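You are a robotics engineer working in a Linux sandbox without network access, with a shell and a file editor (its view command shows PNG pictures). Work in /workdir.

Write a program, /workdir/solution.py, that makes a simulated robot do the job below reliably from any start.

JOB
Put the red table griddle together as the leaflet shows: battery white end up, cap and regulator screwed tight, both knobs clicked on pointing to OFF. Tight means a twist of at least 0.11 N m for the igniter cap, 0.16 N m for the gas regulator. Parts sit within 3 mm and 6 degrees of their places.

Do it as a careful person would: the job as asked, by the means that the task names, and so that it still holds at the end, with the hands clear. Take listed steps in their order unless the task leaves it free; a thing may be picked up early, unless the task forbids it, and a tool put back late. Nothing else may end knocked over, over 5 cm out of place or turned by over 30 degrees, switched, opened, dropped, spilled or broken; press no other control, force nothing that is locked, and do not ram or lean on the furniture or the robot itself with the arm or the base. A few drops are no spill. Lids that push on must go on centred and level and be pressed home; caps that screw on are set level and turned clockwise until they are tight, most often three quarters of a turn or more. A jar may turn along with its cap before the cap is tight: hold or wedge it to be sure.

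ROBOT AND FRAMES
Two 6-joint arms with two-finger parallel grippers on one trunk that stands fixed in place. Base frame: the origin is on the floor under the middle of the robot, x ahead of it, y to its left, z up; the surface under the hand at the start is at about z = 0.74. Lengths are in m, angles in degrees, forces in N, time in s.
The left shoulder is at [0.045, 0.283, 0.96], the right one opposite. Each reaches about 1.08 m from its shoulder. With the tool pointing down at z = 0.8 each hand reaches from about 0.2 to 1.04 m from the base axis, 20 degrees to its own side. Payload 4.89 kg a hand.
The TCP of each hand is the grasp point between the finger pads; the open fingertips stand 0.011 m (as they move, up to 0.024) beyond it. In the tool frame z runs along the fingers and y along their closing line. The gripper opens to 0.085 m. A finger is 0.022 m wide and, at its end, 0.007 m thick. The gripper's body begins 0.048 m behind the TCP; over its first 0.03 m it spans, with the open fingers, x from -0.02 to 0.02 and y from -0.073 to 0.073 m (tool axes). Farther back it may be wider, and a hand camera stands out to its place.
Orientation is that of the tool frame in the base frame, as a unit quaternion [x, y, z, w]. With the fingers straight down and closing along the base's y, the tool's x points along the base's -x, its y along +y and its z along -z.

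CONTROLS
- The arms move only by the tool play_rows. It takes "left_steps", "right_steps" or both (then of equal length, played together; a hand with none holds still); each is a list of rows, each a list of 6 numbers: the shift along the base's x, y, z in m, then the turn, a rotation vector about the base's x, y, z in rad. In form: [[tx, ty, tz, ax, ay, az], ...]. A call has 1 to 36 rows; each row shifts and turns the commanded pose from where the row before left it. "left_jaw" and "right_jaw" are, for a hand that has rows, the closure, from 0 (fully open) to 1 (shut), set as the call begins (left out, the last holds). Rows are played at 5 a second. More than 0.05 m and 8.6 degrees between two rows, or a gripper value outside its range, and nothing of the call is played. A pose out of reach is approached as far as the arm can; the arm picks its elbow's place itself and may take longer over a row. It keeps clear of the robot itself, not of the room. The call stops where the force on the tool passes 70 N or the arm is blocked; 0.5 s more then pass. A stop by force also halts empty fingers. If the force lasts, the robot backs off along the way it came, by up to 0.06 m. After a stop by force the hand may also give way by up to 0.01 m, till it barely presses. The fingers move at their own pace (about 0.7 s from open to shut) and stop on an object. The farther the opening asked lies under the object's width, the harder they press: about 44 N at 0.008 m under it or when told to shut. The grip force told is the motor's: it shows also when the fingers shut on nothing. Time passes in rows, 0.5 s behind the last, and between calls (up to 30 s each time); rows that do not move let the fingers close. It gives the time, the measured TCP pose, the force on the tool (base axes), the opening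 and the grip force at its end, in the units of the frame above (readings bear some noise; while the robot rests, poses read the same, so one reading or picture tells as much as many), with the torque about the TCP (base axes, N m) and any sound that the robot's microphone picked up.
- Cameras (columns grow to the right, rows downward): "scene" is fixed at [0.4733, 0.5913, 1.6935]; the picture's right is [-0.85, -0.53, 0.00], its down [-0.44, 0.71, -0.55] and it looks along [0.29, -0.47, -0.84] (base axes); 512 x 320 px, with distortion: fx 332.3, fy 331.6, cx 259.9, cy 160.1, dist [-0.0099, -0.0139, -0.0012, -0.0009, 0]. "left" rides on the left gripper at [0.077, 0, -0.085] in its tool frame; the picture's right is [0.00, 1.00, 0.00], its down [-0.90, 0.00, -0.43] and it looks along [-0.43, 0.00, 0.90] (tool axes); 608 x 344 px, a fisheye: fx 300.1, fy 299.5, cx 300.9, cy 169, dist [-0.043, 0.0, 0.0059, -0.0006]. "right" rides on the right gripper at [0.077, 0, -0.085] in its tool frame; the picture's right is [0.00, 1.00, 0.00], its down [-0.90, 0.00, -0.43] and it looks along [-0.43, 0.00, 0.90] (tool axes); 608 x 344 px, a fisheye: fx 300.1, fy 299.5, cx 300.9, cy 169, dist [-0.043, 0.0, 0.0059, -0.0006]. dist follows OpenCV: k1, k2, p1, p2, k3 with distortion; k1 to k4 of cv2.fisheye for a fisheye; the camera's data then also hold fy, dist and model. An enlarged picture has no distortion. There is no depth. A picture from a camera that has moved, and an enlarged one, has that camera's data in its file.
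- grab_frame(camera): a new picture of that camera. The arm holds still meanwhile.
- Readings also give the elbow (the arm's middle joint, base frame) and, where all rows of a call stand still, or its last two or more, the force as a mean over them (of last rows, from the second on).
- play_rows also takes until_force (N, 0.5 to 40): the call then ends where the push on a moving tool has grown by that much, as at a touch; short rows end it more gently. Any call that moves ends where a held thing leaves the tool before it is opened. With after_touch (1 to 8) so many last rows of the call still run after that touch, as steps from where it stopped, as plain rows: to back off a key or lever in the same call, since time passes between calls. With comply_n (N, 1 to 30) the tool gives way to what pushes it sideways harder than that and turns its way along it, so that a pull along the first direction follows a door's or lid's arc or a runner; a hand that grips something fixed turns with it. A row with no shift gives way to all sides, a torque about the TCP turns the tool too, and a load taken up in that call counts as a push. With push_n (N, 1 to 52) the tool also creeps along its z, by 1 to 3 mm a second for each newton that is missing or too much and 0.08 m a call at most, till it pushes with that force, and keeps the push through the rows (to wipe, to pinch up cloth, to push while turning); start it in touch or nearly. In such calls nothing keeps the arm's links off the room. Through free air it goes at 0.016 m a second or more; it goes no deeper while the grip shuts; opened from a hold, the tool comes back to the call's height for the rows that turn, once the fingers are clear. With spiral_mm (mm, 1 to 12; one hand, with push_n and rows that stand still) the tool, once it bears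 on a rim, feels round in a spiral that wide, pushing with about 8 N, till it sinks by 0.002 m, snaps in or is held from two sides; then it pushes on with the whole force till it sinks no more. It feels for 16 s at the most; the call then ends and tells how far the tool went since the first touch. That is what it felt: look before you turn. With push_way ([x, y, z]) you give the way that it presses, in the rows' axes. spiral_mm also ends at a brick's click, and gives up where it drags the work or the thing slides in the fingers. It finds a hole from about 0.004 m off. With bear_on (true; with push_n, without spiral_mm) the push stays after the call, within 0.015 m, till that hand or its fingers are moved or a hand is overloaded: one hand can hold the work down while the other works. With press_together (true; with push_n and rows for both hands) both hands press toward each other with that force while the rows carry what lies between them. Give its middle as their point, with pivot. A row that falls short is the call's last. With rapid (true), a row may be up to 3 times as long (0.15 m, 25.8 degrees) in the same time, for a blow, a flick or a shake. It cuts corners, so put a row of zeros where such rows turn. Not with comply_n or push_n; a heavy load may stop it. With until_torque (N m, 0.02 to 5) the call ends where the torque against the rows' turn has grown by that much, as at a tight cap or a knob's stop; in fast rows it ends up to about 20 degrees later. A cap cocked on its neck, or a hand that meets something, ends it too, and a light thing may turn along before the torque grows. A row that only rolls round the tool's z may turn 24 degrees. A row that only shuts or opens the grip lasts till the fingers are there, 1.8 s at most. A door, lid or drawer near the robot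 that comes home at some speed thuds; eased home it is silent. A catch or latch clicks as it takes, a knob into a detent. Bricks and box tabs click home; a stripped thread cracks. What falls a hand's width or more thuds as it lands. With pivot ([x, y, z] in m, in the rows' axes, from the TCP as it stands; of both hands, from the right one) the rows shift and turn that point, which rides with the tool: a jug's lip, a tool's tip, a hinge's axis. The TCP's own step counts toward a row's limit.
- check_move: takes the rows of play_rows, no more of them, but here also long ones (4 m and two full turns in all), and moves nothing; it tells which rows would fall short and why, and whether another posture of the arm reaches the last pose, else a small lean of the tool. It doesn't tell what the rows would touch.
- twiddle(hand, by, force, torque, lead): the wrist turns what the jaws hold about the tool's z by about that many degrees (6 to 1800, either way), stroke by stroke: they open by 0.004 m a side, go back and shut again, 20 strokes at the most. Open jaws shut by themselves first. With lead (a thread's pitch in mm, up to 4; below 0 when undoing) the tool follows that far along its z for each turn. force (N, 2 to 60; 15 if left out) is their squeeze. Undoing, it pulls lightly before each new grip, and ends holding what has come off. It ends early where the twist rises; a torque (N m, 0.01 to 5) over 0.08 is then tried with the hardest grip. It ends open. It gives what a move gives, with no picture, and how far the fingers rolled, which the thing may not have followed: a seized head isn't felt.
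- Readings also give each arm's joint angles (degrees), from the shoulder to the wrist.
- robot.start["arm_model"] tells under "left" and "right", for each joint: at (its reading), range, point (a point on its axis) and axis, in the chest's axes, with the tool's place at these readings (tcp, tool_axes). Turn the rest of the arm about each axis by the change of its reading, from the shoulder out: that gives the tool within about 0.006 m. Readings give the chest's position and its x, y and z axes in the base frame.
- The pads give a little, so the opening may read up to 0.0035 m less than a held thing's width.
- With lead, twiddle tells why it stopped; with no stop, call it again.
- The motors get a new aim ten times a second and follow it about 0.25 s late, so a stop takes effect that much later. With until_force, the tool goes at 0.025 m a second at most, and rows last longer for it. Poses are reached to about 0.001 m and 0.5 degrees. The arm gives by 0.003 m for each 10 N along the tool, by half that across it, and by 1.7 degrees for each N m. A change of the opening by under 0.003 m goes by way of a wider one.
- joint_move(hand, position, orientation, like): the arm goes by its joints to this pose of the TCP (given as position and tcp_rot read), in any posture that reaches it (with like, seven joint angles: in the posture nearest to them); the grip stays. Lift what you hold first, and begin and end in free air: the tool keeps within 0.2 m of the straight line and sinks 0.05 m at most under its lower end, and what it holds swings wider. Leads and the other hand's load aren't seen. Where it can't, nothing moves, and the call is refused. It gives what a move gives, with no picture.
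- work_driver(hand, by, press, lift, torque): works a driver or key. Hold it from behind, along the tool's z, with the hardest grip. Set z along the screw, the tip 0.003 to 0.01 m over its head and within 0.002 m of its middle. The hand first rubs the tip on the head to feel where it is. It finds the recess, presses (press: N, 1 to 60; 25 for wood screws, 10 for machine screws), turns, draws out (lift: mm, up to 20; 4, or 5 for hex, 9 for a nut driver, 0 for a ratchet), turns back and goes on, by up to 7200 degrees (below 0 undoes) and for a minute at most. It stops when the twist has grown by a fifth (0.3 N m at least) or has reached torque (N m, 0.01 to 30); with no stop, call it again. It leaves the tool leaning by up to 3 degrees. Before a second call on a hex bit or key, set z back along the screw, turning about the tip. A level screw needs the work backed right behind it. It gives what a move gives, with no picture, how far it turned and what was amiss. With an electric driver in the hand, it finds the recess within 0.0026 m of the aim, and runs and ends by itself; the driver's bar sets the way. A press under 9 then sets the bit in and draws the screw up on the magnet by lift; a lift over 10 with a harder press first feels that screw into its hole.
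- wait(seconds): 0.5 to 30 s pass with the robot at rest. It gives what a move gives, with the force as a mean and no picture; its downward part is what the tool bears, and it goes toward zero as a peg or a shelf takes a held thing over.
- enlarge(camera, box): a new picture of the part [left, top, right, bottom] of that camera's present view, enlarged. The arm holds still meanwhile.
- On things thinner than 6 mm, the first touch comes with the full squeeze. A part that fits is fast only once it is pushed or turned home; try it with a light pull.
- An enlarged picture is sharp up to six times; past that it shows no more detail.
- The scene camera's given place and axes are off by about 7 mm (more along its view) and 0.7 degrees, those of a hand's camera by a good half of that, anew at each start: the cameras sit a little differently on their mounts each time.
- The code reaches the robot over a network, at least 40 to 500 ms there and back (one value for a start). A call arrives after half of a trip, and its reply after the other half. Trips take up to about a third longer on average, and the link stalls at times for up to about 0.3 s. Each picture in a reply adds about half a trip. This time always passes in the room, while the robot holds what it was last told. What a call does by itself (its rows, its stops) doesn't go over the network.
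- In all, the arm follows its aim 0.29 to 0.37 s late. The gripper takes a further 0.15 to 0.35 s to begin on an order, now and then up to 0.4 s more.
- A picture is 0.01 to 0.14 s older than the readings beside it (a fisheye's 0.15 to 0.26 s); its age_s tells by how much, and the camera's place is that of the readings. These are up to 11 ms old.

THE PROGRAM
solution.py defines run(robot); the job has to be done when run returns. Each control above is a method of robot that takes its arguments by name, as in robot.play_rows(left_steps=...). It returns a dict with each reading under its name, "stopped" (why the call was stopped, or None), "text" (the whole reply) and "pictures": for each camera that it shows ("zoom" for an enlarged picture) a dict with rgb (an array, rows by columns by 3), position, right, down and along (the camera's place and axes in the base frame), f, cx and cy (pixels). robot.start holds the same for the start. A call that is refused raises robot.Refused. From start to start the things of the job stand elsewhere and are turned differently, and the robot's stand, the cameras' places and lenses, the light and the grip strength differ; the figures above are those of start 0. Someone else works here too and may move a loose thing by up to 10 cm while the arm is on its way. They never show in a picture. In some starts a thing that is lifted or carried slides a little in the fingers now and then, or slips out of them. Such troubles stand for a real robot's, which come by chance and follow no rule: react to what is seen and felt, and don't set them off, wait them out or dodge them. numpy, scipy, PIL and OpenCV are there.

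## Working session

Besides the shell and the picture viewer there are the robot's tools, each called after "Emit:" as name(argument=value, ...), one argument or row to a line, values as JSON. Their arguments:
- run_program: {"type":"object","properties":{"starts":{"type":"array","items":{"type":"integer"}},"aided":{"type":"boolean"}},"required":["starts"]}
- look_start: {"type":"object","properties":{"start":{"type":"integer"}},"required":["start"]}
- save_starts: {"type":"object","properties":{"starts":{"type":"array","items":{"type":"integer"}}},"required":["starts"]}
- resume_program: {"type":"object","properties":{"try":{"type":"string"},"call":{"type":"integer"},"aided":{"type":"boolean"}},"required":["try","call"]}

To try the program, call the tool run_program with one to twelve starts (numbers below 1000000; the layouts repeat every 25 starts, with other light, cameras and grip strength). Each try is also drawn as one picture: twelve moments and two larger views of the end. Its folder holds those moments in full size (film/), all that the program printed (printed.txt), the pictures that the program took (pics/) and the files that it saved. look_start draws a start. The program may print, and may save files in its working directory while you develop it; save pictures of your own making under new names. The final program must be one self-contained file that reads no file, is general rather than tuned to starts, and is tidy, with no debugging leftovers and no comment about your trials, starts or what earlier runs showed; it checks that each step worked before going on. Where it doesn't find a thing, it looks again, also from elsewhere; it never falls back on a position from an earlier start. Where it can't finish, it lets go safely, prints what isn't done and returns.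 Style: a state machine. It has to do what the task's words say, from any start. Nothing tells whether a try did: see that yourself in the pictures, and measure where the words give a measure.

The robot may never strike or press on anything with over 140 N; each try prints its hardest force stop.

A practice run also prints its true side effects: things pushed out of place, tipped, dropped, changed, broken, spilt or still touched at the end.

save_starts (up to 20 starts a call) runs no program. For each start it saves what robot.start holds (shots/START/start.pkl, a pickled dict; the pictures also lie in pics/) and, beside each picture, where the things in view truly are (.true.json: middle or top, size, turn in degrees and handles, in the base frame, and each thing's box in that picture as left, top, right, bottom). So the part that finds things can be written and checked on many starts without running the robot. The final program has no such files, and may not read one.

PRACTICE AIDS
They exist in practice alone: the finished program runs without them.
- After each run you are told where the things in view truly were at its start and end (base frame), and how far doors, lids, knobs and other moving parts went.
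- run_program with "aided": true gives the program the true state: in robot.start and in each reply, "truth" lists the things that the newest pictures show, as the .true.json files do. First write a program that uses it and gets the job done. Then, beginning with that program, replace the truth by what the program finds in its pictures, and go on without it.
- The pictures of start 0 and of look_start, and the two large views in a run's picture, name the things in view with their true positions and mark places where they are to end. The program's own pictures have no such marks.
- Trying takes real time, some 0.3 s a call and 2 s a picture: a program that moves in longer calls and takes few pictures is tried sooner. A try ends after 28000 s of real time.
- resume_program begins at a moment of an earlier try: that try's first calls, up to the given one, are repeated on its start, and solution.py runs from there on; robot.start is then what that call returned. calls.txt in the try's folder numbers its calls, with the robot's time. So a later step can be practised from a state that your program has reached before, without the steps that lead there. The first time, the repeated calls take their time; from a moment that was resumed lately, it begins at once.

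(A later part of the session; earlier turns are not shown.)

```bash
cd /workdir; wc -l dev/src/*
```

```text
   208 dev/src/a_geometry.py
   114 dev/src/b_shapes.py
   383 dev/src/c_vision.py
   179 dev/src/d_hand.py
   404 dev/src/e_things.py
   167 dev/src/f_plans.py
   572 dev/src/g_job.py
  2027 total
```

```bash
cd /workdir/dev; cat src/a_geometry.py src/b_shapes.py
```

```text
import copy
import enum
import itertools
import re
from dataclasses import dataclass, replace
from functools import cached_property, lru_cache, partial
from operator import attrgetter

import cv2
import numpy as np
from scipy.spatial import ConvexHull
from scipy.spatial.transform import Rotation

inv = np.linalg.inv
norm = np.linalg.norm


# ---------------------------------------------------------------- poses
# A pose is a 4 x 4 matrix. Lengths are in mm and angles in degrees throughout.

def motion(v):
    """The pose for a shift v[:3] and a rotation vector v[3:]."""
    pose = np.eye(4)
    pose[:3, :3] = cv2.Rodrigues(np.radians(np.array(v[3:], float)))[0]
    pose[:3, 3] = v[:3]
    return pose


def shift(x=0, y=0, z=0):
    return motion([x, y, z, 0, 0, 0])


def turn(x=0, y=0, z=0):
    return motion([0, 0, 0, x, y, z])


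DOWN = turn(y=180)


def rotvec(pose):
    return np.degrees(cv2.Rodrigues(np.ascontiguousarray(pose[:3, :3]))[0].ravel())


def moved(pose, points):
    return np.asarray(points, float) @ pose[:3, :3].T + pose[:3, 3]


def about(point, v):
    """The motion v taken about a point."""
    return shift(*point) @ motion(v) @ shift(*-np.asarray(point, float))


def unit(v):
    return v / (norm(v, axis=-1, keepdims=True) + 1e-12)


def angle(a, b):
    return float(np.degrees(np.arccos(np.clip(unit(a) @ unit(b), -1, 1))))


def grid(*axes):
    return np.array(list(itertools.product(*axes)), float)


def steps(reach, step):
    return np.arange(-reach, reach + step / 2, step)


def depth_in(polygon, points):
    """How far the points lie inside a convex polygon, seen from above."""
    inward = unit(np.roll(polygon, -1, 0) - polygon)[:, ::-1] * [-1, 1]
    return (points[:, :2] @ inward.T - (polygon * inward).sum(1)).min(1)


# ---------------------------------------------------------------- solids

TABLE, GREY, RED, ORANGE, BRASS, WOOD, BLUE, DARK, SHINY = range(9)


class Solid:
    """A convex solid between two polygons, maybe with bores that are open at the top."""

    def __init__(self, low, high, colour, smooth=False, creases=(True, True), bores=()):
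        self.low, self.high, self.colour = low, high, colour
        self.smooth, self.creases, self.bores = smooth, creases, bores
        around = np.roll(low, -1, 0) - low
        self.sides = unit(np.cross(around, high - low))
        self.up = unit(np.cross(around[0], around[1]))
        self.normals = np.vstack([self.sides, -self.up, self.up])
        self.levels = (self.normals * np.vstack([low, low[0], high[0]])).sum(1)
        corners = np.vstack([low, high])
        self.centre = corners.mean(0)
        self.radius = norm(corners - self.centre, axis=1).max()

    def placed(self, pose):
        return Solid(moved(pose, self.low), moved(pose, self.high), self.colour, self.smooth, self.creases,
                     [bore.placed(pose) for bore in self.bores])

    def edges(self, inside=False):
        """Each edge as its ends, the normals of its two faces, and whether it is a crease."""
        sides = -self.sides if inside else self.sides
        for i, side in enumerate(sides):
            yield self.low[i - 1], self.low[i], sides[i - 1], self.up if inside else -self.up, self.creases[0]
            yield self.high[i - 1], self.high[i], sides[i - 1], self.up, self.creases[1]
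            yield self.low[i], self.high[i], sides[i - 1], side, not self.smooth
        for bore in self.bores:
            yield from bore.edges(True)

    def span(self, eye, rays, margin, faces=None):
        rate = rays @ self.normals[:faces].T + 1e-12
        reach = (self.levels[:faces] - margin - self.normals[:faces] @ eye) / rate
        return np.where(rate < 0, reach, 0).max(1), np.where(rate > 0, reach, np.inf).min(1)

    def hit(self, eye, rays, margin):
        """How far each ray goes till it meets the solid, shrunk by margin."""
        enter, leave = self.span(eye, rays, margin)
        for bore in self.bores:
            first, last = bore.span(eye, rays, -margin, -1)
            enter = np.where((first <= enter) & (enter <= last), last, enter)
        return np.where(enter < leave, enter, np.inf)

    def distance(self, points):
        gap = (points @ self.normals.T - self.levels).max(1)
        for bore in self.bores:
            gap = np.maximum(gap, -(points @ bore.normals[:-1].T - bore.levels[:-1]).max(1))
        return gap


def box(x, y, z, colour=GREY, **more):
    (x0, x1), (y0, y1) = sorted(x), sorted(y)
    return Solid(*(np.array([[x0, y0, h], [x1, y0, h], [x1, y1, h], [x0, y1, h]], float) for h in z), colour, **more)


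def tub(core, radius, z, colour=GREY, **more):
    """A tapering box with round corners; core holds the half sizes between the corners' centres."""
    a = np.radians([quarter + part for quarter in range(0, 360, 90) for part in (0, 30, 60, 90)])
    centres = np.repeat([[1, 1], [-1, 1], [-1, -1], [1, -1]], 4, 0) * core
    rings = [np.c_[centres + r * np.c_[np.cos(a), np.sin(a)], np.full(16, h)] for r, h in zip(radius, z)]
    return Solid(*rings, colour, smooth=True, **more)


def rod(at, radius, z, colour=GREY, facets=32, frame=np.eye(4), **more):
    """A cylinder, or with two radii a cone, along the z of frame."""
    a = np.linspace(0, 2 * np.pi, facets, endpoint=False)
    rings = [moved(frame, np.c_[at[0] + r * np.cos(a), at[1] + r * np.sin(a), np.full(facets, h)])
             for r, h in zip(np.broadcast_to(radius, 2), z)]
    return Solid(*rings, colour, smooth=facets > 8, **more)


class Shape:
    """Solids that move as one, with points along their edges."""

    def __init__(self, solids, spacing=2.0, edges=()):
        self.solids, self.colours, rows = solids, [solid.colour for solid in solids], []
        for a, b, left, right, crease in itertools.chain(edges, *(solid.edges() for solid in solids)):
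            count = int(np.ceil(norm(b - a) / spacing))
            along = (np.arange(count)[:, None] + 0.5) / count
            rows.append(np.c_[a + along * (b - a), np.tile(np.r_[unit(b - a), left, right, crease], (count, 1))])
        self.points, self.tangents, self.left, self.right, crease = np.split(np.vstack(rows), [3, 6, 9, 12], 1)
        self.crease = crease[:, 0] > 0
        self.centre = (self.points.min(0) + self.points.max(0)) / 2
        self.radius = norm(self.points - self.centre, axis=1).max()
        self.hull = self.points[np.unique(np.round(self.points / 3), axis=0, return_index=True)[1]]

    @cached_property
    def corners(self):
        return self.hull[ConvexHull(self.hull).vertices]

    def lowest(self, poses):
        return (poses[..., 2, :3] @ self.corners.T).min(-1) + poses[..., 2, 3]

    def cast(self, pose, eye, rays, margin=0.0):
        """The length and the colour of each ray's first hit."""
        eye, rays = moved(inv(pose), eye), rays @ pose[:3, :3]
        depth, colour = np.full(len(rays), np.inf), np.full(len(rays), TABLE)
        for solid in self.solids:
            to = solid.centre - eye
            near = np.flatnonzero(to @ to - (rays @ to) ** 2 < (solid.radius + 3) ** 2)
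            if len(near):
                hit = solid.hit(eye, rays[near], margin)
                closer = hit < depth[near]
                depth[near[closer]], colour[near[closer]] = hit[closer], solid.colour
        return depth, colour

    def outline(self, pose, eye):
        """The edge points that can be seen from the eye, as indices."""
        to = moved(inv(pose), eye) - self.points
        left, right = (to * self.left).sum(1) > 0, (to * self.right).sum(1) > 0
        index = np.flatnonzero((left != right) | (left & self.crease))
        rays = moved(pose, self.points[index]) - eye
        return index[self.cast(pose, eye, unit(rays), 0.2)[0] > norm(rays, axis=1)]

    def distance(self, pose, points, within=30.0):
        """The gap between each point and the shape, as far as it is under within."""
        points, gaps = moved(inv(pose), points), np.full(len(points), float(within))
        close = np.flatnonzero(norm(points - self.centre, axis=1) < self.radius + within)
        for solid in self.solids:
            near = close[norm(points[close] - solid.centre, axis=1) < solid.radius + within]
            if len(near):
                gaps[near] = np.minimum(gaps[near], solid.distance(points[near]))
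        return gaps


def clearance(a, pose_a, b, pose_b, within=30.0):
    if norm(moved(pose_a, a.centre) - moved(pose_b, b.centre)) > a.radius + b.radius + within:
        return within
    return min(b.distance(pose_b, moved(pose_a, a.hull), within).min(),
               a.distance(pose_a, moved(pose_b, b.hull), within).min())


# ---------------------------------------------------------------- the things
# Each frame lies at the middle of the thing's foot. The body's x points to its back, its y to its left.

def body_shape():
    solids = [
        box((-90, 90), (-139.9, 139.9), (12, 69.6), RED, bores=[box((-87, 87), (-137, 137), (15, 69.6))]),
        box((-87, 87), (-137, 137), (14, 16.3)),
        box((-70, 70), (-110, 110), (0, 12), DARK),
        box((-169.4, -90), (-139.9, 139.9), (12, 46), RED),
        box((90, 101), (-59.6, 129.6), (30, 55.3), RED, bores=[box((93.5, 97.9), (-55.7, 125.7), (34, 55.3))]),
        box((90, 145.7), (-132.4, -71.8), (22, 37.6), bores=[box((94, 141.7), (-128.4, -75.8), (25, 37.6))]),
        rod((-133, 110), 9.9, (46, 58), DARK, bores=[rod((-133, 110), 7.4, (46, 58))]),
        rod((-133, -110), 11.4, (46, 49.8), BRASS, facets=6),
        rod((-133, -110), 4.85, (49.8, 61), BRASS, facets=16)]
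    for side in (1, -1):
        solids += [
            box((-64.6, 64.6), (139.9 * side, 151 * side), (30, 55.3), RED,
                bores=[box((-60.7, 60.7), (143.5 * side, 147.9 * side), (34, 55.3))]),
            rod((-133, 43 * side), 19.3, (46, 48)),
            rod((-133, 43 * side), 2.7, (48, 59.3), BRASS, facets=12)]
        for end, pin in ((-1, (4, 2.6)), (1, (2.2, 1.3))):
            post = (72 * end, 122 * side)
            solids += [
                rod(post, 9.1, (16, 82), bores=[rod(post, 4.8, (66, 82))]),
                box((60.8 * end, 83 * end), (46 * side, 74 * side), (16, 33.7)),
                rod((72 * end, 60 * side), pin, (33.7, 42.8), facets=12)]
    return Shape(solids, 3)


def guard_shape(length):
    return Shape([box((-1.5, 1.5), (-length / 2, length / 2), (0, 52), SHINY)])


def plate_shape():
    solids = [
        box((-89.8, 89.8), (-138, 138), (14.3, 17.7), DARK, creases=(True, False)),
        box((-89.8, -86.4), (-138, 138), (14.3, 23.3), DARK),
        box((86.4, 89.8), (-87.5, 138), (14.3, 37.8), DARK),
        box((86.4, 89.8), (-138, -117.5), (14.3, 37.8), DARK),
        box((89, 112), (-117.5, -87.5), (14.3, 17.7))]
    for side in (1, -1):
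        solids.append(box((-89.8, 89.8), (134.6 * side, 138 * side), (14.3, 37.8), DARK))
        solids += [rod((72 * end, 122 * side), 4, (0, 14.3), DARK, facets=12) for end in (1, -1)]
    return Shape(solids, 3)


ALONG_X = shift(z=9) @ turn(y=90)
BURNER_SHAPE = Shape([
    rod((0, 0), 9, (-36, 62), frame=ALONG_X),
    rod((0, 0), 9, (-62, -36), BRASS, frame=ALONG_X),
    box((-83, -61), (-12, 12), (0, 3), bores=[rod((-72, 0), 5, (0, 3))]),
    box((61, 83), (-12, 12), (0, 3), bores=[rod((72, 0), 3.5, (0, 3))])])
BATTERY_SHAPE = Shape([rod((0, 0), 7, (0, 35.5), BLUE), rod((0, 0), 7, (35.5, 48.5)), rod((0, 0), 2.6, (48.5, 50))])
HOLDER_SHAPE = Shape([box((-22, 22), (-22, 22), (0, 20), WOOD, bores=[rod((0, 0), 8.4, (6, 20))])])
CAP_SHAPE = Shape([
    rod((0, 0), 14, (-19.1, 0), ORANGE, frame=DOWN, creases=(False, True), bores=[rod((0, 0), 10.6, (-17, 0), frame=DOWN)]),
    rod((0, 0), 10.5, (15, 17), DARK, creases=(False, False)),
    rod((0, 0), (13.7, 13.2), (18.7, 20), ORANGE, creases=(False, False))])
REGULATOR_SHAPE = Shape([
    rod((0, 0), 11.5, (0, 17), BRASS),
    rod((0, 0), 18, (17, 35.3), creases=(True, False)),
    rod((0, 0), (17.6, 6), (35, 39.4), creases=(False, False)),
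    rod((0, 0), 6, (39, 50), creases=(False, True))])
KNOB_SHAPE = Shape([
    rod((0, 0), 17.8, (0, 14), DARK, creases=(True, False)),
    rod((0, 0), (17.5, 15), (13.7, 20), DARK, creases=(False, False)),
    box((1, 15.5), (-2, 2), (19.5, 20.5), ORANGE)])
CUP_SHAPE = Shape([tub((17.4, 20.6), (3.7, 5.4), (1.5, 39.3), SHINY,
                       bores=[tub((17.4, 20.6), (1, 2.65), (2.6, 39.3), creases=(False, True))])])
BLOCK_SHAPE = Shape([box((-55, 55), (-100, 100), (0, 20), WOOD, bores=[
    box((x - 2.3, x + 2.3), (-half, half), (6, 20)) for x, half in ((-40, 61), (0, 61), (40, 91))])], 3)


# ---------------------------------------------------------------- the hand

CAMERA = shift(77, 0, -85) @ turn(y=-25.5) @ turn(z=90)


def fingertip(opening):
    """How far the fingertips stand beyond the TCP."""
    return 24 - 57.15 + np.sqrt(57.15 ** 2 - (opening / 2 - 5.6) ** 2) + opening / 200


def pads_shape(opening):
    """The sharp edges of the two pads, as the hand's camera sees them."""
    end, facing, edges = fingertip(opening) - 3.87, np.array([1.0, 0, -1]), []
    top, low = end - 34, end - 3.5
    for side in (1, -1):
        face, inner, outer = (side * (opening / 2 + y) for y in (0.02, 1.53, 6.65))
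        for a, b in (((11, inner, top), (11, inner, low)), ((11, outer, top), (11, outer, low)),
                     ((11, inner, top), (11, outer, top)), ((11, face, end), (11, outer, end)),
                     ((-10.8, face, top), (-10.8, face, low)), ((10, face, top), (-10, face, top)),
                     ((-10.8, face, top), (-10.8, face + 3.5 * side, top))):
            edges.append((np.array(a), np.array(b), facing, facing, True))
    return Shape([], 0.5, edges)


@lru_cache(maxsize=32)
def hand_shape(opening, whole=True):
    """The room that the hand takes with its camera, or only what that camera sees of it."""
    tip, half, solids = fingertip(opening), opening / 2, []
    for side in (1, -1):
        links = (7, 61 + half / 6, tip - 92), (half + 2, half + 32, tip - 49), (half + 2, half + 14, tip - 38)
        rings = [box((-deep, deep), (side * inner, side * outer), (z, z)).low
                 for (inner, outer, z), deep in zip(links, [19.5] * 3 if whole else (19.5, 13.5, 11))]
        solids += [
            box((-11, 11), (side * half, side * (half + 7)), (tip - 38, tip)),
            box((-8, 8), (side * (half + 7), side * (half + 13)), (tip - 38, tip - 8)),
            Solid(rings[0], rings[1], DARK), Solid(rings[1], rings[2], DARK)]
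    if whole:
        return Shape(solids + [rod((0, 0), 42, (-200, -64), facets=8), box((30, 100), (-22, 22), (-125, -78))], 4)
    return Shape(solids + [box((-20, 30), (-30, 30), (-100, -59.3), DARK)], 4)
```

```bash
cd /workdir/dev; cat src/c_vision.py
```

```text
# ---------------------------------------------------------------- pictures

TABLE_TOP = 740.2
RANDOM = np.random.default_rng(0)
SURE, LIKELY, FAINT = 0.85, 0.62, 0.5       # merits of a find
# How far a pose may be off along and about x, y and z. A search leaves alone what is under 1.
RESTING = np.array([3, 3, 0.4, 0.1, 0.1, 6])
RIDING = np.array([2, 2, 0.9, 2, 2, 0.9])
PINCHED = np.array([2, 0.2, 2, 0.9, 4, 0.9])
TUMBLED = np.array([3, 3, 3, 6, 6, 6])
# Red over green and blue over green, as logarithms against the table's, for each colour but DARK.
HUES = np.float32([[0, 0], [0.12, 0.17], [0.9, 0.07], [0.62, -0.6], [0.36, -0.8], [0.3, -0.15], [-0.35, 0.58]])
# How well the colour seen (column) speaks for the colour due (row).
ALIKE = np.array([
    [1.0, 0.0, 0.0, 0.0, 0.0, 0.0, 0.0, 0.0],
    [0.0, 1.0, 0.0, 0.0, 0.0, 0.2, 0.0, 0.5],
    [0.0, 0.0, 1.0, 0.0, 0.0, 0.0, 0.0, 0.5],
    [0.0, 0.0, 0.4, 1.0, 0.3, 0.7, 0.0, 0.0],
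    [0.0, 0.0, 0.0, 0.6, 1.0, 0.5, 0.0, 0.0],
    [0.0, 0.0, 0.0, 0.0, 0.0, 1.0, 0.0, 0.0],
    [0.0, 0.0, 0.0, 0.0, 0.0, 0.0, 1.0, 0.0],
    [0.0, 0.3, 0.0, 0.0, 0.0, 0.0, 0.0, 1.0],
    [0.3, 1.0, 0.3, 0.0, 0.0, 0.6, 0.0, 0.9]])
# Points spread evenly through the unit cube.
SCATTER = np.arange(1, 5001)[:, None] * 1.2207440846 ** -np.arange(1, 4) % 1


@lru_cache(maxsize=8192)
def sketch(shape, x, y, z, scale):
    """Points on a shape, round it, on its edges and a little along these, as seen from one side; with their colours."""
    eye, band = shape.centre + unit(np.array([x, y, z])) * np.exp(scale / 2.5), 4 + shape.radius / 12
    count, home = 240 if shape.radius > 100 else 80, np.eye(4)
    low, high = shape.points.min(0) - band, shape.points.max(0) + band
    rays = unit(low + (high - low) * SCATTER[:14 * count] - eye)
    depth, colour = shape.cast(home, eye, rays)
    depth = np.where(np.isfinite(depth), depth, shape.cast(home, eye, rays, -band)[0] + band)
    weight, edges = np.bincount(colour)[colour] ** -0.6 * np.isfinite(depth), shape.outline(home, eye)
    shares = (np.arange(count) + 0.5) / count
    picks = np.concatenate([np.searchsorted(total, shares * total[-1]) for total in
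                            (np.cumsum(weight * (colour != TABLE)), np.cumsum(weight * (colour == TABLE)))])
    edges = edges[(shares * len(edges)).astype(int)] if len(edges) else np.zeros(count, int)
    points = np.vstack([eye + rays[picks] * np.minimum(depth[picks, None], 999),
                        shape.points[edges], shape.points[edges] + shape.tangents[edges]])
    return np.float32(points).reshape(4, count, 3), colour[picks[:count]]


class View:
    """A picture from a hand's camera. mount is that camera's pose on the tool, tint the table's hue in it."""

    def __init__(self, picture, mount, tint=None):
        given = np.eye(4)
        u, _, vt = np.linalg.svd(np.c_[picture['right'], picture['down'], picture['along']])
        given[:3, :3], given[:3, 3] = u @ vt, np.array(picture['position']) * 1000
        self.tool = given @ inv(CAMERA)
        self.camera = self.tool @ mount
        self.eye = self.camera[:3, 3]
        self.focal, self.middle = float(picture['f']), np.float32([picture['cx'], picture['cy']])
        self.hiders = []
        self.rgb = cv2.GaussianBlur(picture['rgb'].astype(np.float32), (0, 0), 0.6)
        self.size = np.array(self.rgb.shape[1::-1])
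        self.contrast = np.sqrt(self.rgb + 4) @ np.float32([[6, 22, 11], [6, -22, 11], [6, 0, -22]])
        self.tint, self.labels = self.colours(tint)
        self.edges = self.find_edges()
        self.uncovered = np.zeros_like(self.labels)

    def colours(self, tint):
        """The table's hue, found here if not given, and each pixel's colour."""
        logs = np.log(self.rgb + 8)
        hue, light = logs[..., ::2] - logs[..., 1:2], logs.mean(2)
        if tint is None:
            green = -hue.sum(2)
            low, high = np.percentile(green, [86, 94])
            tint = np.median(hue[(green >= low) & (green <= high)], 0)
        labels = (((hue - tint)[..., None, :] - HUES) ** 2).sum(3).argmin(2)
        table = np.r_[light[labels == TABLE], light[labels == RED] + 0.5, light.mean()]
        labels[np.median(table) - light > np.array([9, 0.55, 1, 1, 9, 9, 9])[labels]] = DARK
        return tint, np.uint8(labels)

    def find_edges(self):
        """For each of eight directions, the pixels on an edge that runs that way."""
        smooth = cv2.GaussianBlur(self.contrast, (0, 0), 1.3)
        slope = cv2.Sobel(smooth, -1, 1, 0) + 1j * cv2.Sobel(smooth, -1, 0, 1)
        slope = np.sqrt((slope ** 2).sum(2)) * 10
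        edges = cv2.Canny(np.int16(slope.real), np.int16(slope.imag), 90, 150, L2gradient=True) > 0
        return np.array([edges & (np.abs(np.cos(np.angle(slope) - way)) < 0.36) for way in np.arange(8) * np.pi / 8])

    @cached_property
    def to_edge(self):
        return np.dstack([cv2.distanceTransform(np.uint8(~edges), cv2.DIST_L2, 3) for edges in self.edges])

    def for_hunting(self, on_table):
        """The same view without the known shapes' edges and without what lies off the table."""
        view, known = copy.copy(self), np.zeros(self.edges.shape, np.uint8)
        for shape, pose, _ in self.hiders:
            _, pixels, normals = self.edge_points(shape, pose)
            along = 5 * normals[:, ::-1] * [1, -1]
            for way, mask in enumerate(known):
                near = np.abs(normals @ [np.cos(way * np.pi / 8), np.sin(way * np.pi / 8)]) < 0.6
                cv2.polylines(mask, np.int32(np.stack([pixels - along, pixels + along], 1)[near]), False, 1, 7)
        view.edges = self.edges & (known == 0)
        vars(view).pop('to_edge', None)
        view.uncovered = cv2.dilate((self.edges & known).max(0), np.ones((7, 7)))
        (free, odd), rays = self.backdrop, self.rays(self.lattice())
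        ground = self.eye + rays * ((TABLE_TOP - self.eye[2]) / np.minimum(rays[:, 2], -0.01))[:, None]
        view.backdrop = np.where((free < np.inf) | (self.as_picture(on_table(ground)) > 0), free, 0), odd
        return view

    def among(self, hiders):
        """The same view with more known shapes in it, each as (shape, pose, margin)."""
        view = copy.copy(self)
        view.hiders = self.hiders + hiders
        vars(view).pop('backdrop', None)
        return view

    def project(self, points):
        return self.pixels(moved(inv(self.camera), points))

    def pixels(self, local):
        return self.middle + self.focal * local[..., :2] / np.maximum(local[..., 2:], 1)

    def rays(self, pixels):
        return unit(np.c_[(pixels - self.middle) / self.focal, np.ones(len(pixels))]) @ self.camera[:3, :3].T

    def cast(self, rays):
        """How far the sight is free of known shapes along each ray, and the colour that is due there."""
        free, due = np.full(len(rays), np.inf), np.full(len(rays), TABLE)
        for shape, pose, margin in self.hiders:
            depth, colour = shape.cast(pose, self.eye, rays, -margin)
            due = np.where(depth + 2 * margin < free, colour, due)
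            free = np.minimum(free, depth + 2 * margin)
        return free, due

    def lattice(self):
        return grid(*(np.arange(2, size, 4) for size in self.size))

    def as_picture(self, values):
        """A picture from one value for each pixel of the lattice."""
        coarse = np.float32(values).reshape(len(range(2, self.size[0], 4)), -1).T
        return cv2.resize(coarse, tuple(self.size), interpolation=cv2.INTER_NEAREST)

    @cached_property
    def backdrop(self):
        """Two pictures: how far the sight is free, and how little the known shapes explain the colour seen."""
        free, due = map(self.as_picture, self.cast(self.rays(self.lattice())))
        return np.pad(free[1:-1, 1:-1], 1), np.float32(1 - ALIKE[due.astype(int), self.labels])

    def sees(self, points):
        pixels, rays = self.project(points), points - self.eye
        return ((pixels > 4) & (pixels < self.size - 5)).all(1) & (self.cast(unit(rays))[0] > norm(rays, axis=1))

    @staticmethod
    def sample(image, pixels):
        lots = np.array_split(np.clip(pixels, -10, 2000).astype(np.float32), len(pixels) // 30000 + 1)
        return np.concatenate([cv2.remap(image, lot, None, cv2.INTER_LINEAR, borderMode=cv2.BORDER_REPLICATE)
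                               for lot in lots])

    def ground(self, wanted):
        """Where the rays of some of the wanted pixels meet a known shape or the table's plane."""
        rows, columns = np.nonzero(wanted[::4, ::4])
        rays = self.rays(4.0 * np.c_[columns, rows])
        depth = np.minimum(self.backdrop[0][4 * rows, 4 * columns], (TABLE_TOP - self.eye[2]) / rays[:, 2])
        points = self.eye + rays * depth[:, None]
        return points[(rays[:, 2] < -0.45) & (points[:, 2] < TABLE_TOP + 100)]

    def bare_points(self, table):
        """Places where no known shape is in the way and the table is seen, or is not seen."""
        wanted = ((self.labels == TABLE) == table) & (self.backdrop[0] == np.inf)
        return self.ground(cv2.erode(np.uint8(wanted), np.ones((9, 9))))

    def odd_points(self, shape):
        """Places that show a colour of the shape where no known shape explains it, or beside an edge."""
        odd = cv2.erode(np.uint8(self.backdrop[1] > 0.45), np.ones((5, 5))) | (self.to_edge.min(2) < 1.2)
        return self.ground(odd & (ALIKE[shape.colours].max(0) > 0.8)[self.labels])

    def tally(self, shape, poses, slack):
        """For each pose, the shares that agree and that are seen: of the shape's colours, its ground and its edges."""
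        poses = np.float32(inv(self.camera) @ poses)
        eyes = -(poses[:, None, :3, 3] @ poses[:, :3, :3])[:, 0] - shape.centre
        sides = np.round(np.c_[5 * unit(eyes), 2.5 * np.log(np.maximum(norm(eyes, axis=1), shape.radius + 50))])
        _, first, side = np.unique(sides @ [1, 16, 256, 4096], return_index=True, return_inverse=True)
        points, colours = (np.array(lot)[side] for lot in zip(*(sketch(shape, *key) for key in sides[first])))
        points = points @ poses[:, None, :3, :3].swapaxes(2, 3) + poses[:, None, None, :3, 3]
        pixels, depth = self.pixels(points), np.sqrt(np.einsum('...i,...i', points[:, :3], points[:, :3]))
        at = np.clip(pixels[:, :3] + 0.5, 0, self.size - 1).astype(np.int32) @ np.int32([1, self.size[0]])
        (free, odd), labels = self.backdrop, self.labels.take(at[:, :2])
        along = pixels[:, 3] - pixels[:, 2]
        way = np.round(np.arctan2(along[..., 1], along[..., 0]) * 8 / np.pi).astype(np.int32) % 8
        miss = self.to_edge.take(8 * at[:, 2] + way) / (1.5 + slack * self.focal / depth[:, 2])
        blame = 0.5 + 0.4 * (ALIKE[shape.colours].max(0) == 1)
        alike = ALIKE[colours, labels[:, 0]] * (0.8 + 0.2 * odd.take(at[:, 0])) - 2.0 * self.uncovered.take(at[:, 0])
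        agreed = np.stack([alike, 1 - blame[labels[:, 1]] * odd.take(at[:, 1]), 1 / (1 + miss ** 2)], 1)
        seen = free.take(at) > depth - 3 - slack
        return np.array([(agreed * seen).mean(2), seen.mean(2)])

    def edge_points(self, shape, pose):
        """The shape's edge points in view: their places, their pixels and the edges' normals there."""
        index = shape.outline(pose, self.eye)
        points, tangents = moved(pose, shape.points[index]), shape.tangents[index] @ pose[:3, :3].T
        pixels = self.project(points)
        keep = np.flatnonzero(self.sees(points) & (np.abs((unit(points - self.eye) * tangents).sum(1)) < 0.96))
        keep = keep[np.unique(np.round(pixels[keep] / 3) @ [1, 1000], return_index=True)[1]]
        along = unit(self.project(points[keep] + 0.1 * tangents[keep]) - pixels[keep])
        return points[keep], pixels[keep], along[:, ::-1] * [1, -1]

    def edge_profiles(self, pixels, normals, reach):
        """The strength of an edge at each half pixel along the normals, up to reach either way."""
        line = pixels[:, None] + steps(reach + 3, 0.5)[:, None] * normals[:, None]
        beside = 1.3 * (normals[:, ::-1] * [1, -1])[:, None]
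        profile = sum(self.sample(self.contrast, line + k * beside) for k in (-1, 0, 1)) / 3
        slope = cv2.filter2D(profile, -1, np.float32([[-0.06, -0.22, -0.38, 0, 0.38, 0.22, 0.06]]))
        return norm(slope, axis=2)[:, 6:-6]

    def nearest_edges(self, pixels, normals, reach):
        """The offset and the strength of the edge that best fits each point."""
        strength, offsets = self.edge_profiles(pixels, normals, reach + 0.5), steps(reach, 0.5)
        before, here, after = strength[:, :-2], strength[:, 1:-1], strength[:, 2:]
        merit = ((here >= before) & (here > after)) * np.sqrt(here) * np.exp(-(offsets / reach) ** 2)
        best = np.arange(len(pixels)), merit.argmax(1)
        curve = np.minimum(before[best] - 2 * here[best] + after[best], -1e-6)
        between = np.clip(0.25 * (before[best] - after[best]) / curve, -0.5, 0.5)
        return offsets[best[1]] + between, here[best] * (merit[best] > 0)


def fit(shape, pose, views, spread, frame, reaches=(6, 4, 3, 2, 2)):
    """Draws a pose onto the edges in the views; gives it with the share of edge points that then lie on an edge.

    spread tells how far the pose may be off, as a motion in frame.
    """
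    prior, spread, support = pose, np.array(spread, float), 0.0
    nudges = [frame @ motion(0.01 * axis) @ inv(frame) for axis in np.eye(6)]
    for reach in reaches:
        rows = [np.zeros((0, 8))]
        for view in views:
            points, pixels, normals = view.edge_points(shape, pose)
            if len(points):
                nudged = view.project(np.array([moved(nudge, points) for nudge in nudges]))
                rows.append(np.c_[((nudged - pixels) * normals).sum(2).T / 0.01,
                                  np.transpose(view.nearest_edges(pixels, normals, reach))])
        rows = np.vstack(rows)
        if len(rows) < 8:
            return pose, 0.0
        rates, misses, weights = rows[:, :6], rows[:, 6], np.clip(rows[:, 7] / 8 - 0.2, 0, 1)
        off = inv(frame) @ pose @ inv(prior) @ frame
        step = np.zeros(6)
        for scale in reach * np.array([1, 0.6, 0.4, 0.3, 0.3]):
            trust = weights / (1 + ((misses - rates @ step) / scale) ** 2) ** 2 / (4 * reach)
            step = np.linalg.solve(rates.T @ (rates * trust[:, None]) + np.diag(spread ** -2),
                                   rates.T @ (trust * misses) - np.r_[off[:3, 3], rotvec(off)] / spread ** 2)
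        pose = frame @ motion(step) @ inv(frame) @ pose
        support = float(np.mean((np.abs(misses - rates @ step) < 1.5) & (weights > 0.1)))
    return pose, support


def jiggled(shape, poses, size, spread, axes):
    """The poses, each moved at random by about size, in the directions about the axes that spread leaves free."""
    arms = np.sqrt(((shape.corners - shape.centre) ** 2 @ (1 - np.eye(3))).max(0))
    moves = RANDOM.normal(0, size, (len(poses), 2, 3)) * (RANDOM.random((len(poses), 2, 3)) < 0.6)
    moves[:, 1] = (poses[:, :3, :3] @ (1.3 * moves[:, 1] / arms)[..., None])[..., 0]
    moves = (moves @ axes * (spread >= 1).reshape(2, 3)) @ axes.T
    middles = poses[:, :3, :3] @ shape.centre + poses[:, :3, 3] + moves[:, 0]
    poses = centred(shape, Rotation.from_rotvec(moves[:, 1]).as_matrix() @ poses[:, :3, :3], middles)
    poses[:, 2, 3] += np.maximum(TABLE_TOP - 1.5 - shape.lowest(poses), 0)
    return poses


def centred(shape, turns, middles):
    poses = np.tile(np.eye(4), (len(turns), 1, 1))
    poses[:, :3, :3], poses[:, :3, 3] = turns, middles - turns @ shape.centre
    return poses


def distinct(shape, poses, worth, count, apart):
    """The best poses that differ from each other."""
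    marks = (poses[:, :3, :3] @ np.c_[shape.centre, shape.centre[:, None] + np.diag(np.ptp(shape.hull, axis=0)) / 2]
             + poses[:, :3, 3:]).reshape(len(poses), -1)
    order, kept = np.argsort(-worth)[:3000], []
    while len(order) and len(kept) < count:
        kept.append(order[0])
        order = order[norm(marks[order] - marks[order[0]], axis=1) > 2 * apart]
    return poses[kept]


class Match:
    """Matches a shape with views. spread tells how far a pose may be off, along and about the axes."""

    def __init__(self, shape, views, spread, axes=np.eye(3)):
        self.shape, self.views, self.spread, self.axes = shape, views, spread, axes
        self.due = (0.5 if shape.radius < 60 else 0.25) * (1 + 0.4 * len(views))    # the share that has to be seen

    def tally(self, poses, slack):
        return np.concatenate([sum(view.tally(self.shape, lot, slack) for view in self.views)
                               for lot in np.array_split(poses, len(poses) // 1000 + 1)], 1)

    def shares(self, poses, slack):
        """What agrees, of what is seen. Too little seen counts against a pose."""
        agreed, seen = self.tally(poses, slack)
        return np.maximum(agreed, 0) / np.maximum(seen, self.due)

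    def merits(self, poses, slack):
        return (self.shares(poses, slack) ** [0.5, 0.25, 0.5]).prod(1)

    def judge(self, pose):
        """Fits a pose and gives its merit, from 0 to 1, with it."""
        frame = shift(*moved(pose, self.shape.centre))
        frame[:3, :3] = self.axes
        pose, support = fit(self.shape, pose, self.views, self.spread, frame)
        colours, ground, edges = self.shares(pose[None], 0)[0]
        return np.sqrt(colours * np.sqrt(ground) * min(support, 1.7 * edges)), pose

    def search(self, seeds, size, count, allowed=lambda poses: 1):
        """Lets the best count of the seed poses climb to what the views show, in steps of about size at first."""
        poses, worth = seeds, self.merits(seeds, size / 2) * allowed(seeds)
        for step, count in zip(np.geomspace(size, 0.7, 9), np.geomspace(count, 2 + count / 20, 9).round()):
            poses = distinct(self.shape, poses, worth, count, max(step, 3))
            for _ in range(3 if self.spread is TUMBLED else 1):
                tried = jiggled(self.shape, np.repeat(poses, 40, 0), step, self.spread, self.axes)
                tried[::40] = poses
                worth = (self.merits(tried, step / 2) * allowed(tried)).reshape(-1, 40)
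                poses, worth = tried[worth.argmax(1) + 40 * np.arange(len(poses))], worth.max(1)
        return [self.judge(pose) for pose in poses]

    def near(self, pose, enough, moves=(np.eye(4),)):
        """The best find close to a pose, or to where one of the likely moves takes it; it strays only for a clear gain."""
        self.due = np.clip(0.85 * self.tally(pose[None], 0)[1, 0], self.due / 5, self.due)
        poses = pose @ np.array(moves)
        strays = norm((poses - pose)[:, :3] @ np.c_[self.shape.corners, np.ones(len(self.shape.corners))].T, axis=1).max(1)
        size, here = max(3, self.shape.radius / 25), self.judge(poses[(self.merits(poses, 1) - 0.008 * strays).argmax()])
        if here[0] >= enough:
            return here
        seeds = jiggled(self.shape, np.repeat(pose[None], 600, 0), 2 * size, self.spread, self.axes)
        there = best_of(self.search(seeds, size, 8))
        return there if there[0] > here[0] + 0.1 else here


def best_of(finds):
    return max(finds, key=lambda find: find[0], default=(0.0, None))


def aligned_by_end(view, shape, pose):
    """The pose of a sheet seen edge-on, shifted along its y to where the even light on its upper edge ends."""
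    eye, (_, half, height), offsets = moved(inv(pose), view.eye), shape.points.max(0), steps(10, 0.1)
    outward = np.sign(eye[1])
    strip = grid(steps(1, 0.5), outward * (half + offsets), [height * (eye[2] > height / 2)]).reshape(5, -1, 3)
    light = view.sample(view.rgb.mean(2), view.project(moved(pose, strip))).mean(0)
    fall = light[:-6] - light[6:]
    ends = np.flatnonzero((fall[:-1] > 10) & (fall[:-1] > fall[1:]))
    if abs(eye[0]) > 20 or not len(ends) or not view.sees(moved(pose, strip[2, :ends[0] + 6])).all():
        return pose
    return pose @ shift(y=outward * offsets[ends[0] + 4])


def pointer_turn(view, pose):
    """How far a knob's pointer is turned from where the knob's pose has it; None if it is not seen."""
    points = grid(steps(14, 0.25), steps(14, 0.25), [20.5])
    points = points[(norm(points[:, :2], axis=1) < 13.5) & view.sees(moved(pose, points))]
    if len(points) < 4000:
        return None
    warmth = view.sample(view.contrast, view.project(moved(pose, points))[:, None])[:, 0, 2]
    low, high = np.percentile(warmth, [50, 97])
    mark = points[warmth > (low + high) / 2, :2]
    sizes, axes = np.linalg.eigh(np.cov(mark.T))
    way = axes[:, 1] * np.sign(axes[:, 1] @ mark.mean(0))
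    return float(np.degrees(np.arctan2(way[1], way[0]))) if 5 * sizes[0] < sizes[1] < 25 else None


def camera_mount(picture, opening):
    """The camera's pose on the tool, from the pads' light side faces; None if they are not made out."""
    view, pads = View(picture, CAMERA), pads_shape(opening)
    tip, marks = fingertip(opening), []
    for side in (1, -1):
        marks += [(11, side * (opening / 2 + y), tip - z, sign) for z in range(12, 36, 4)
                  for y, sign in ((0.6, -1), (2.5, 1), (5.7, 1), (7.6, -1))]
        marks += [(11, side * (opening / 2 + y), tip - z, sign) for y in (2.5, 3.5, 4.5, 5.5)
                  for z, sign in ((39.2, -1), (36.5, 1))]
    marks = np.array(marks)
    offsets = grid(steps(15, 0.75), steps(15, 0.75), steps(18, 1.5)) @ view.camera[:3, :3].T
    light = view.sample(cv2.GaussianBlur(view.contrast.sum(2), (0, 0), 1.5),
                        view.project(moved(view.tool, marks[:, :3]) + offsets[:, None]))
    pose = shift(*offsets[(light @ marks[:, 3]).argmax()]) @ view.tool
    pose, support = fit(pads, pose, [view], [10, 10, 10, 1, 1, 1], shift(*moved(pose, pads.centre)), (4, 4, 3, 2, 2))
    return inv(pose) @ view.camera if support > 0.7 else None
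```

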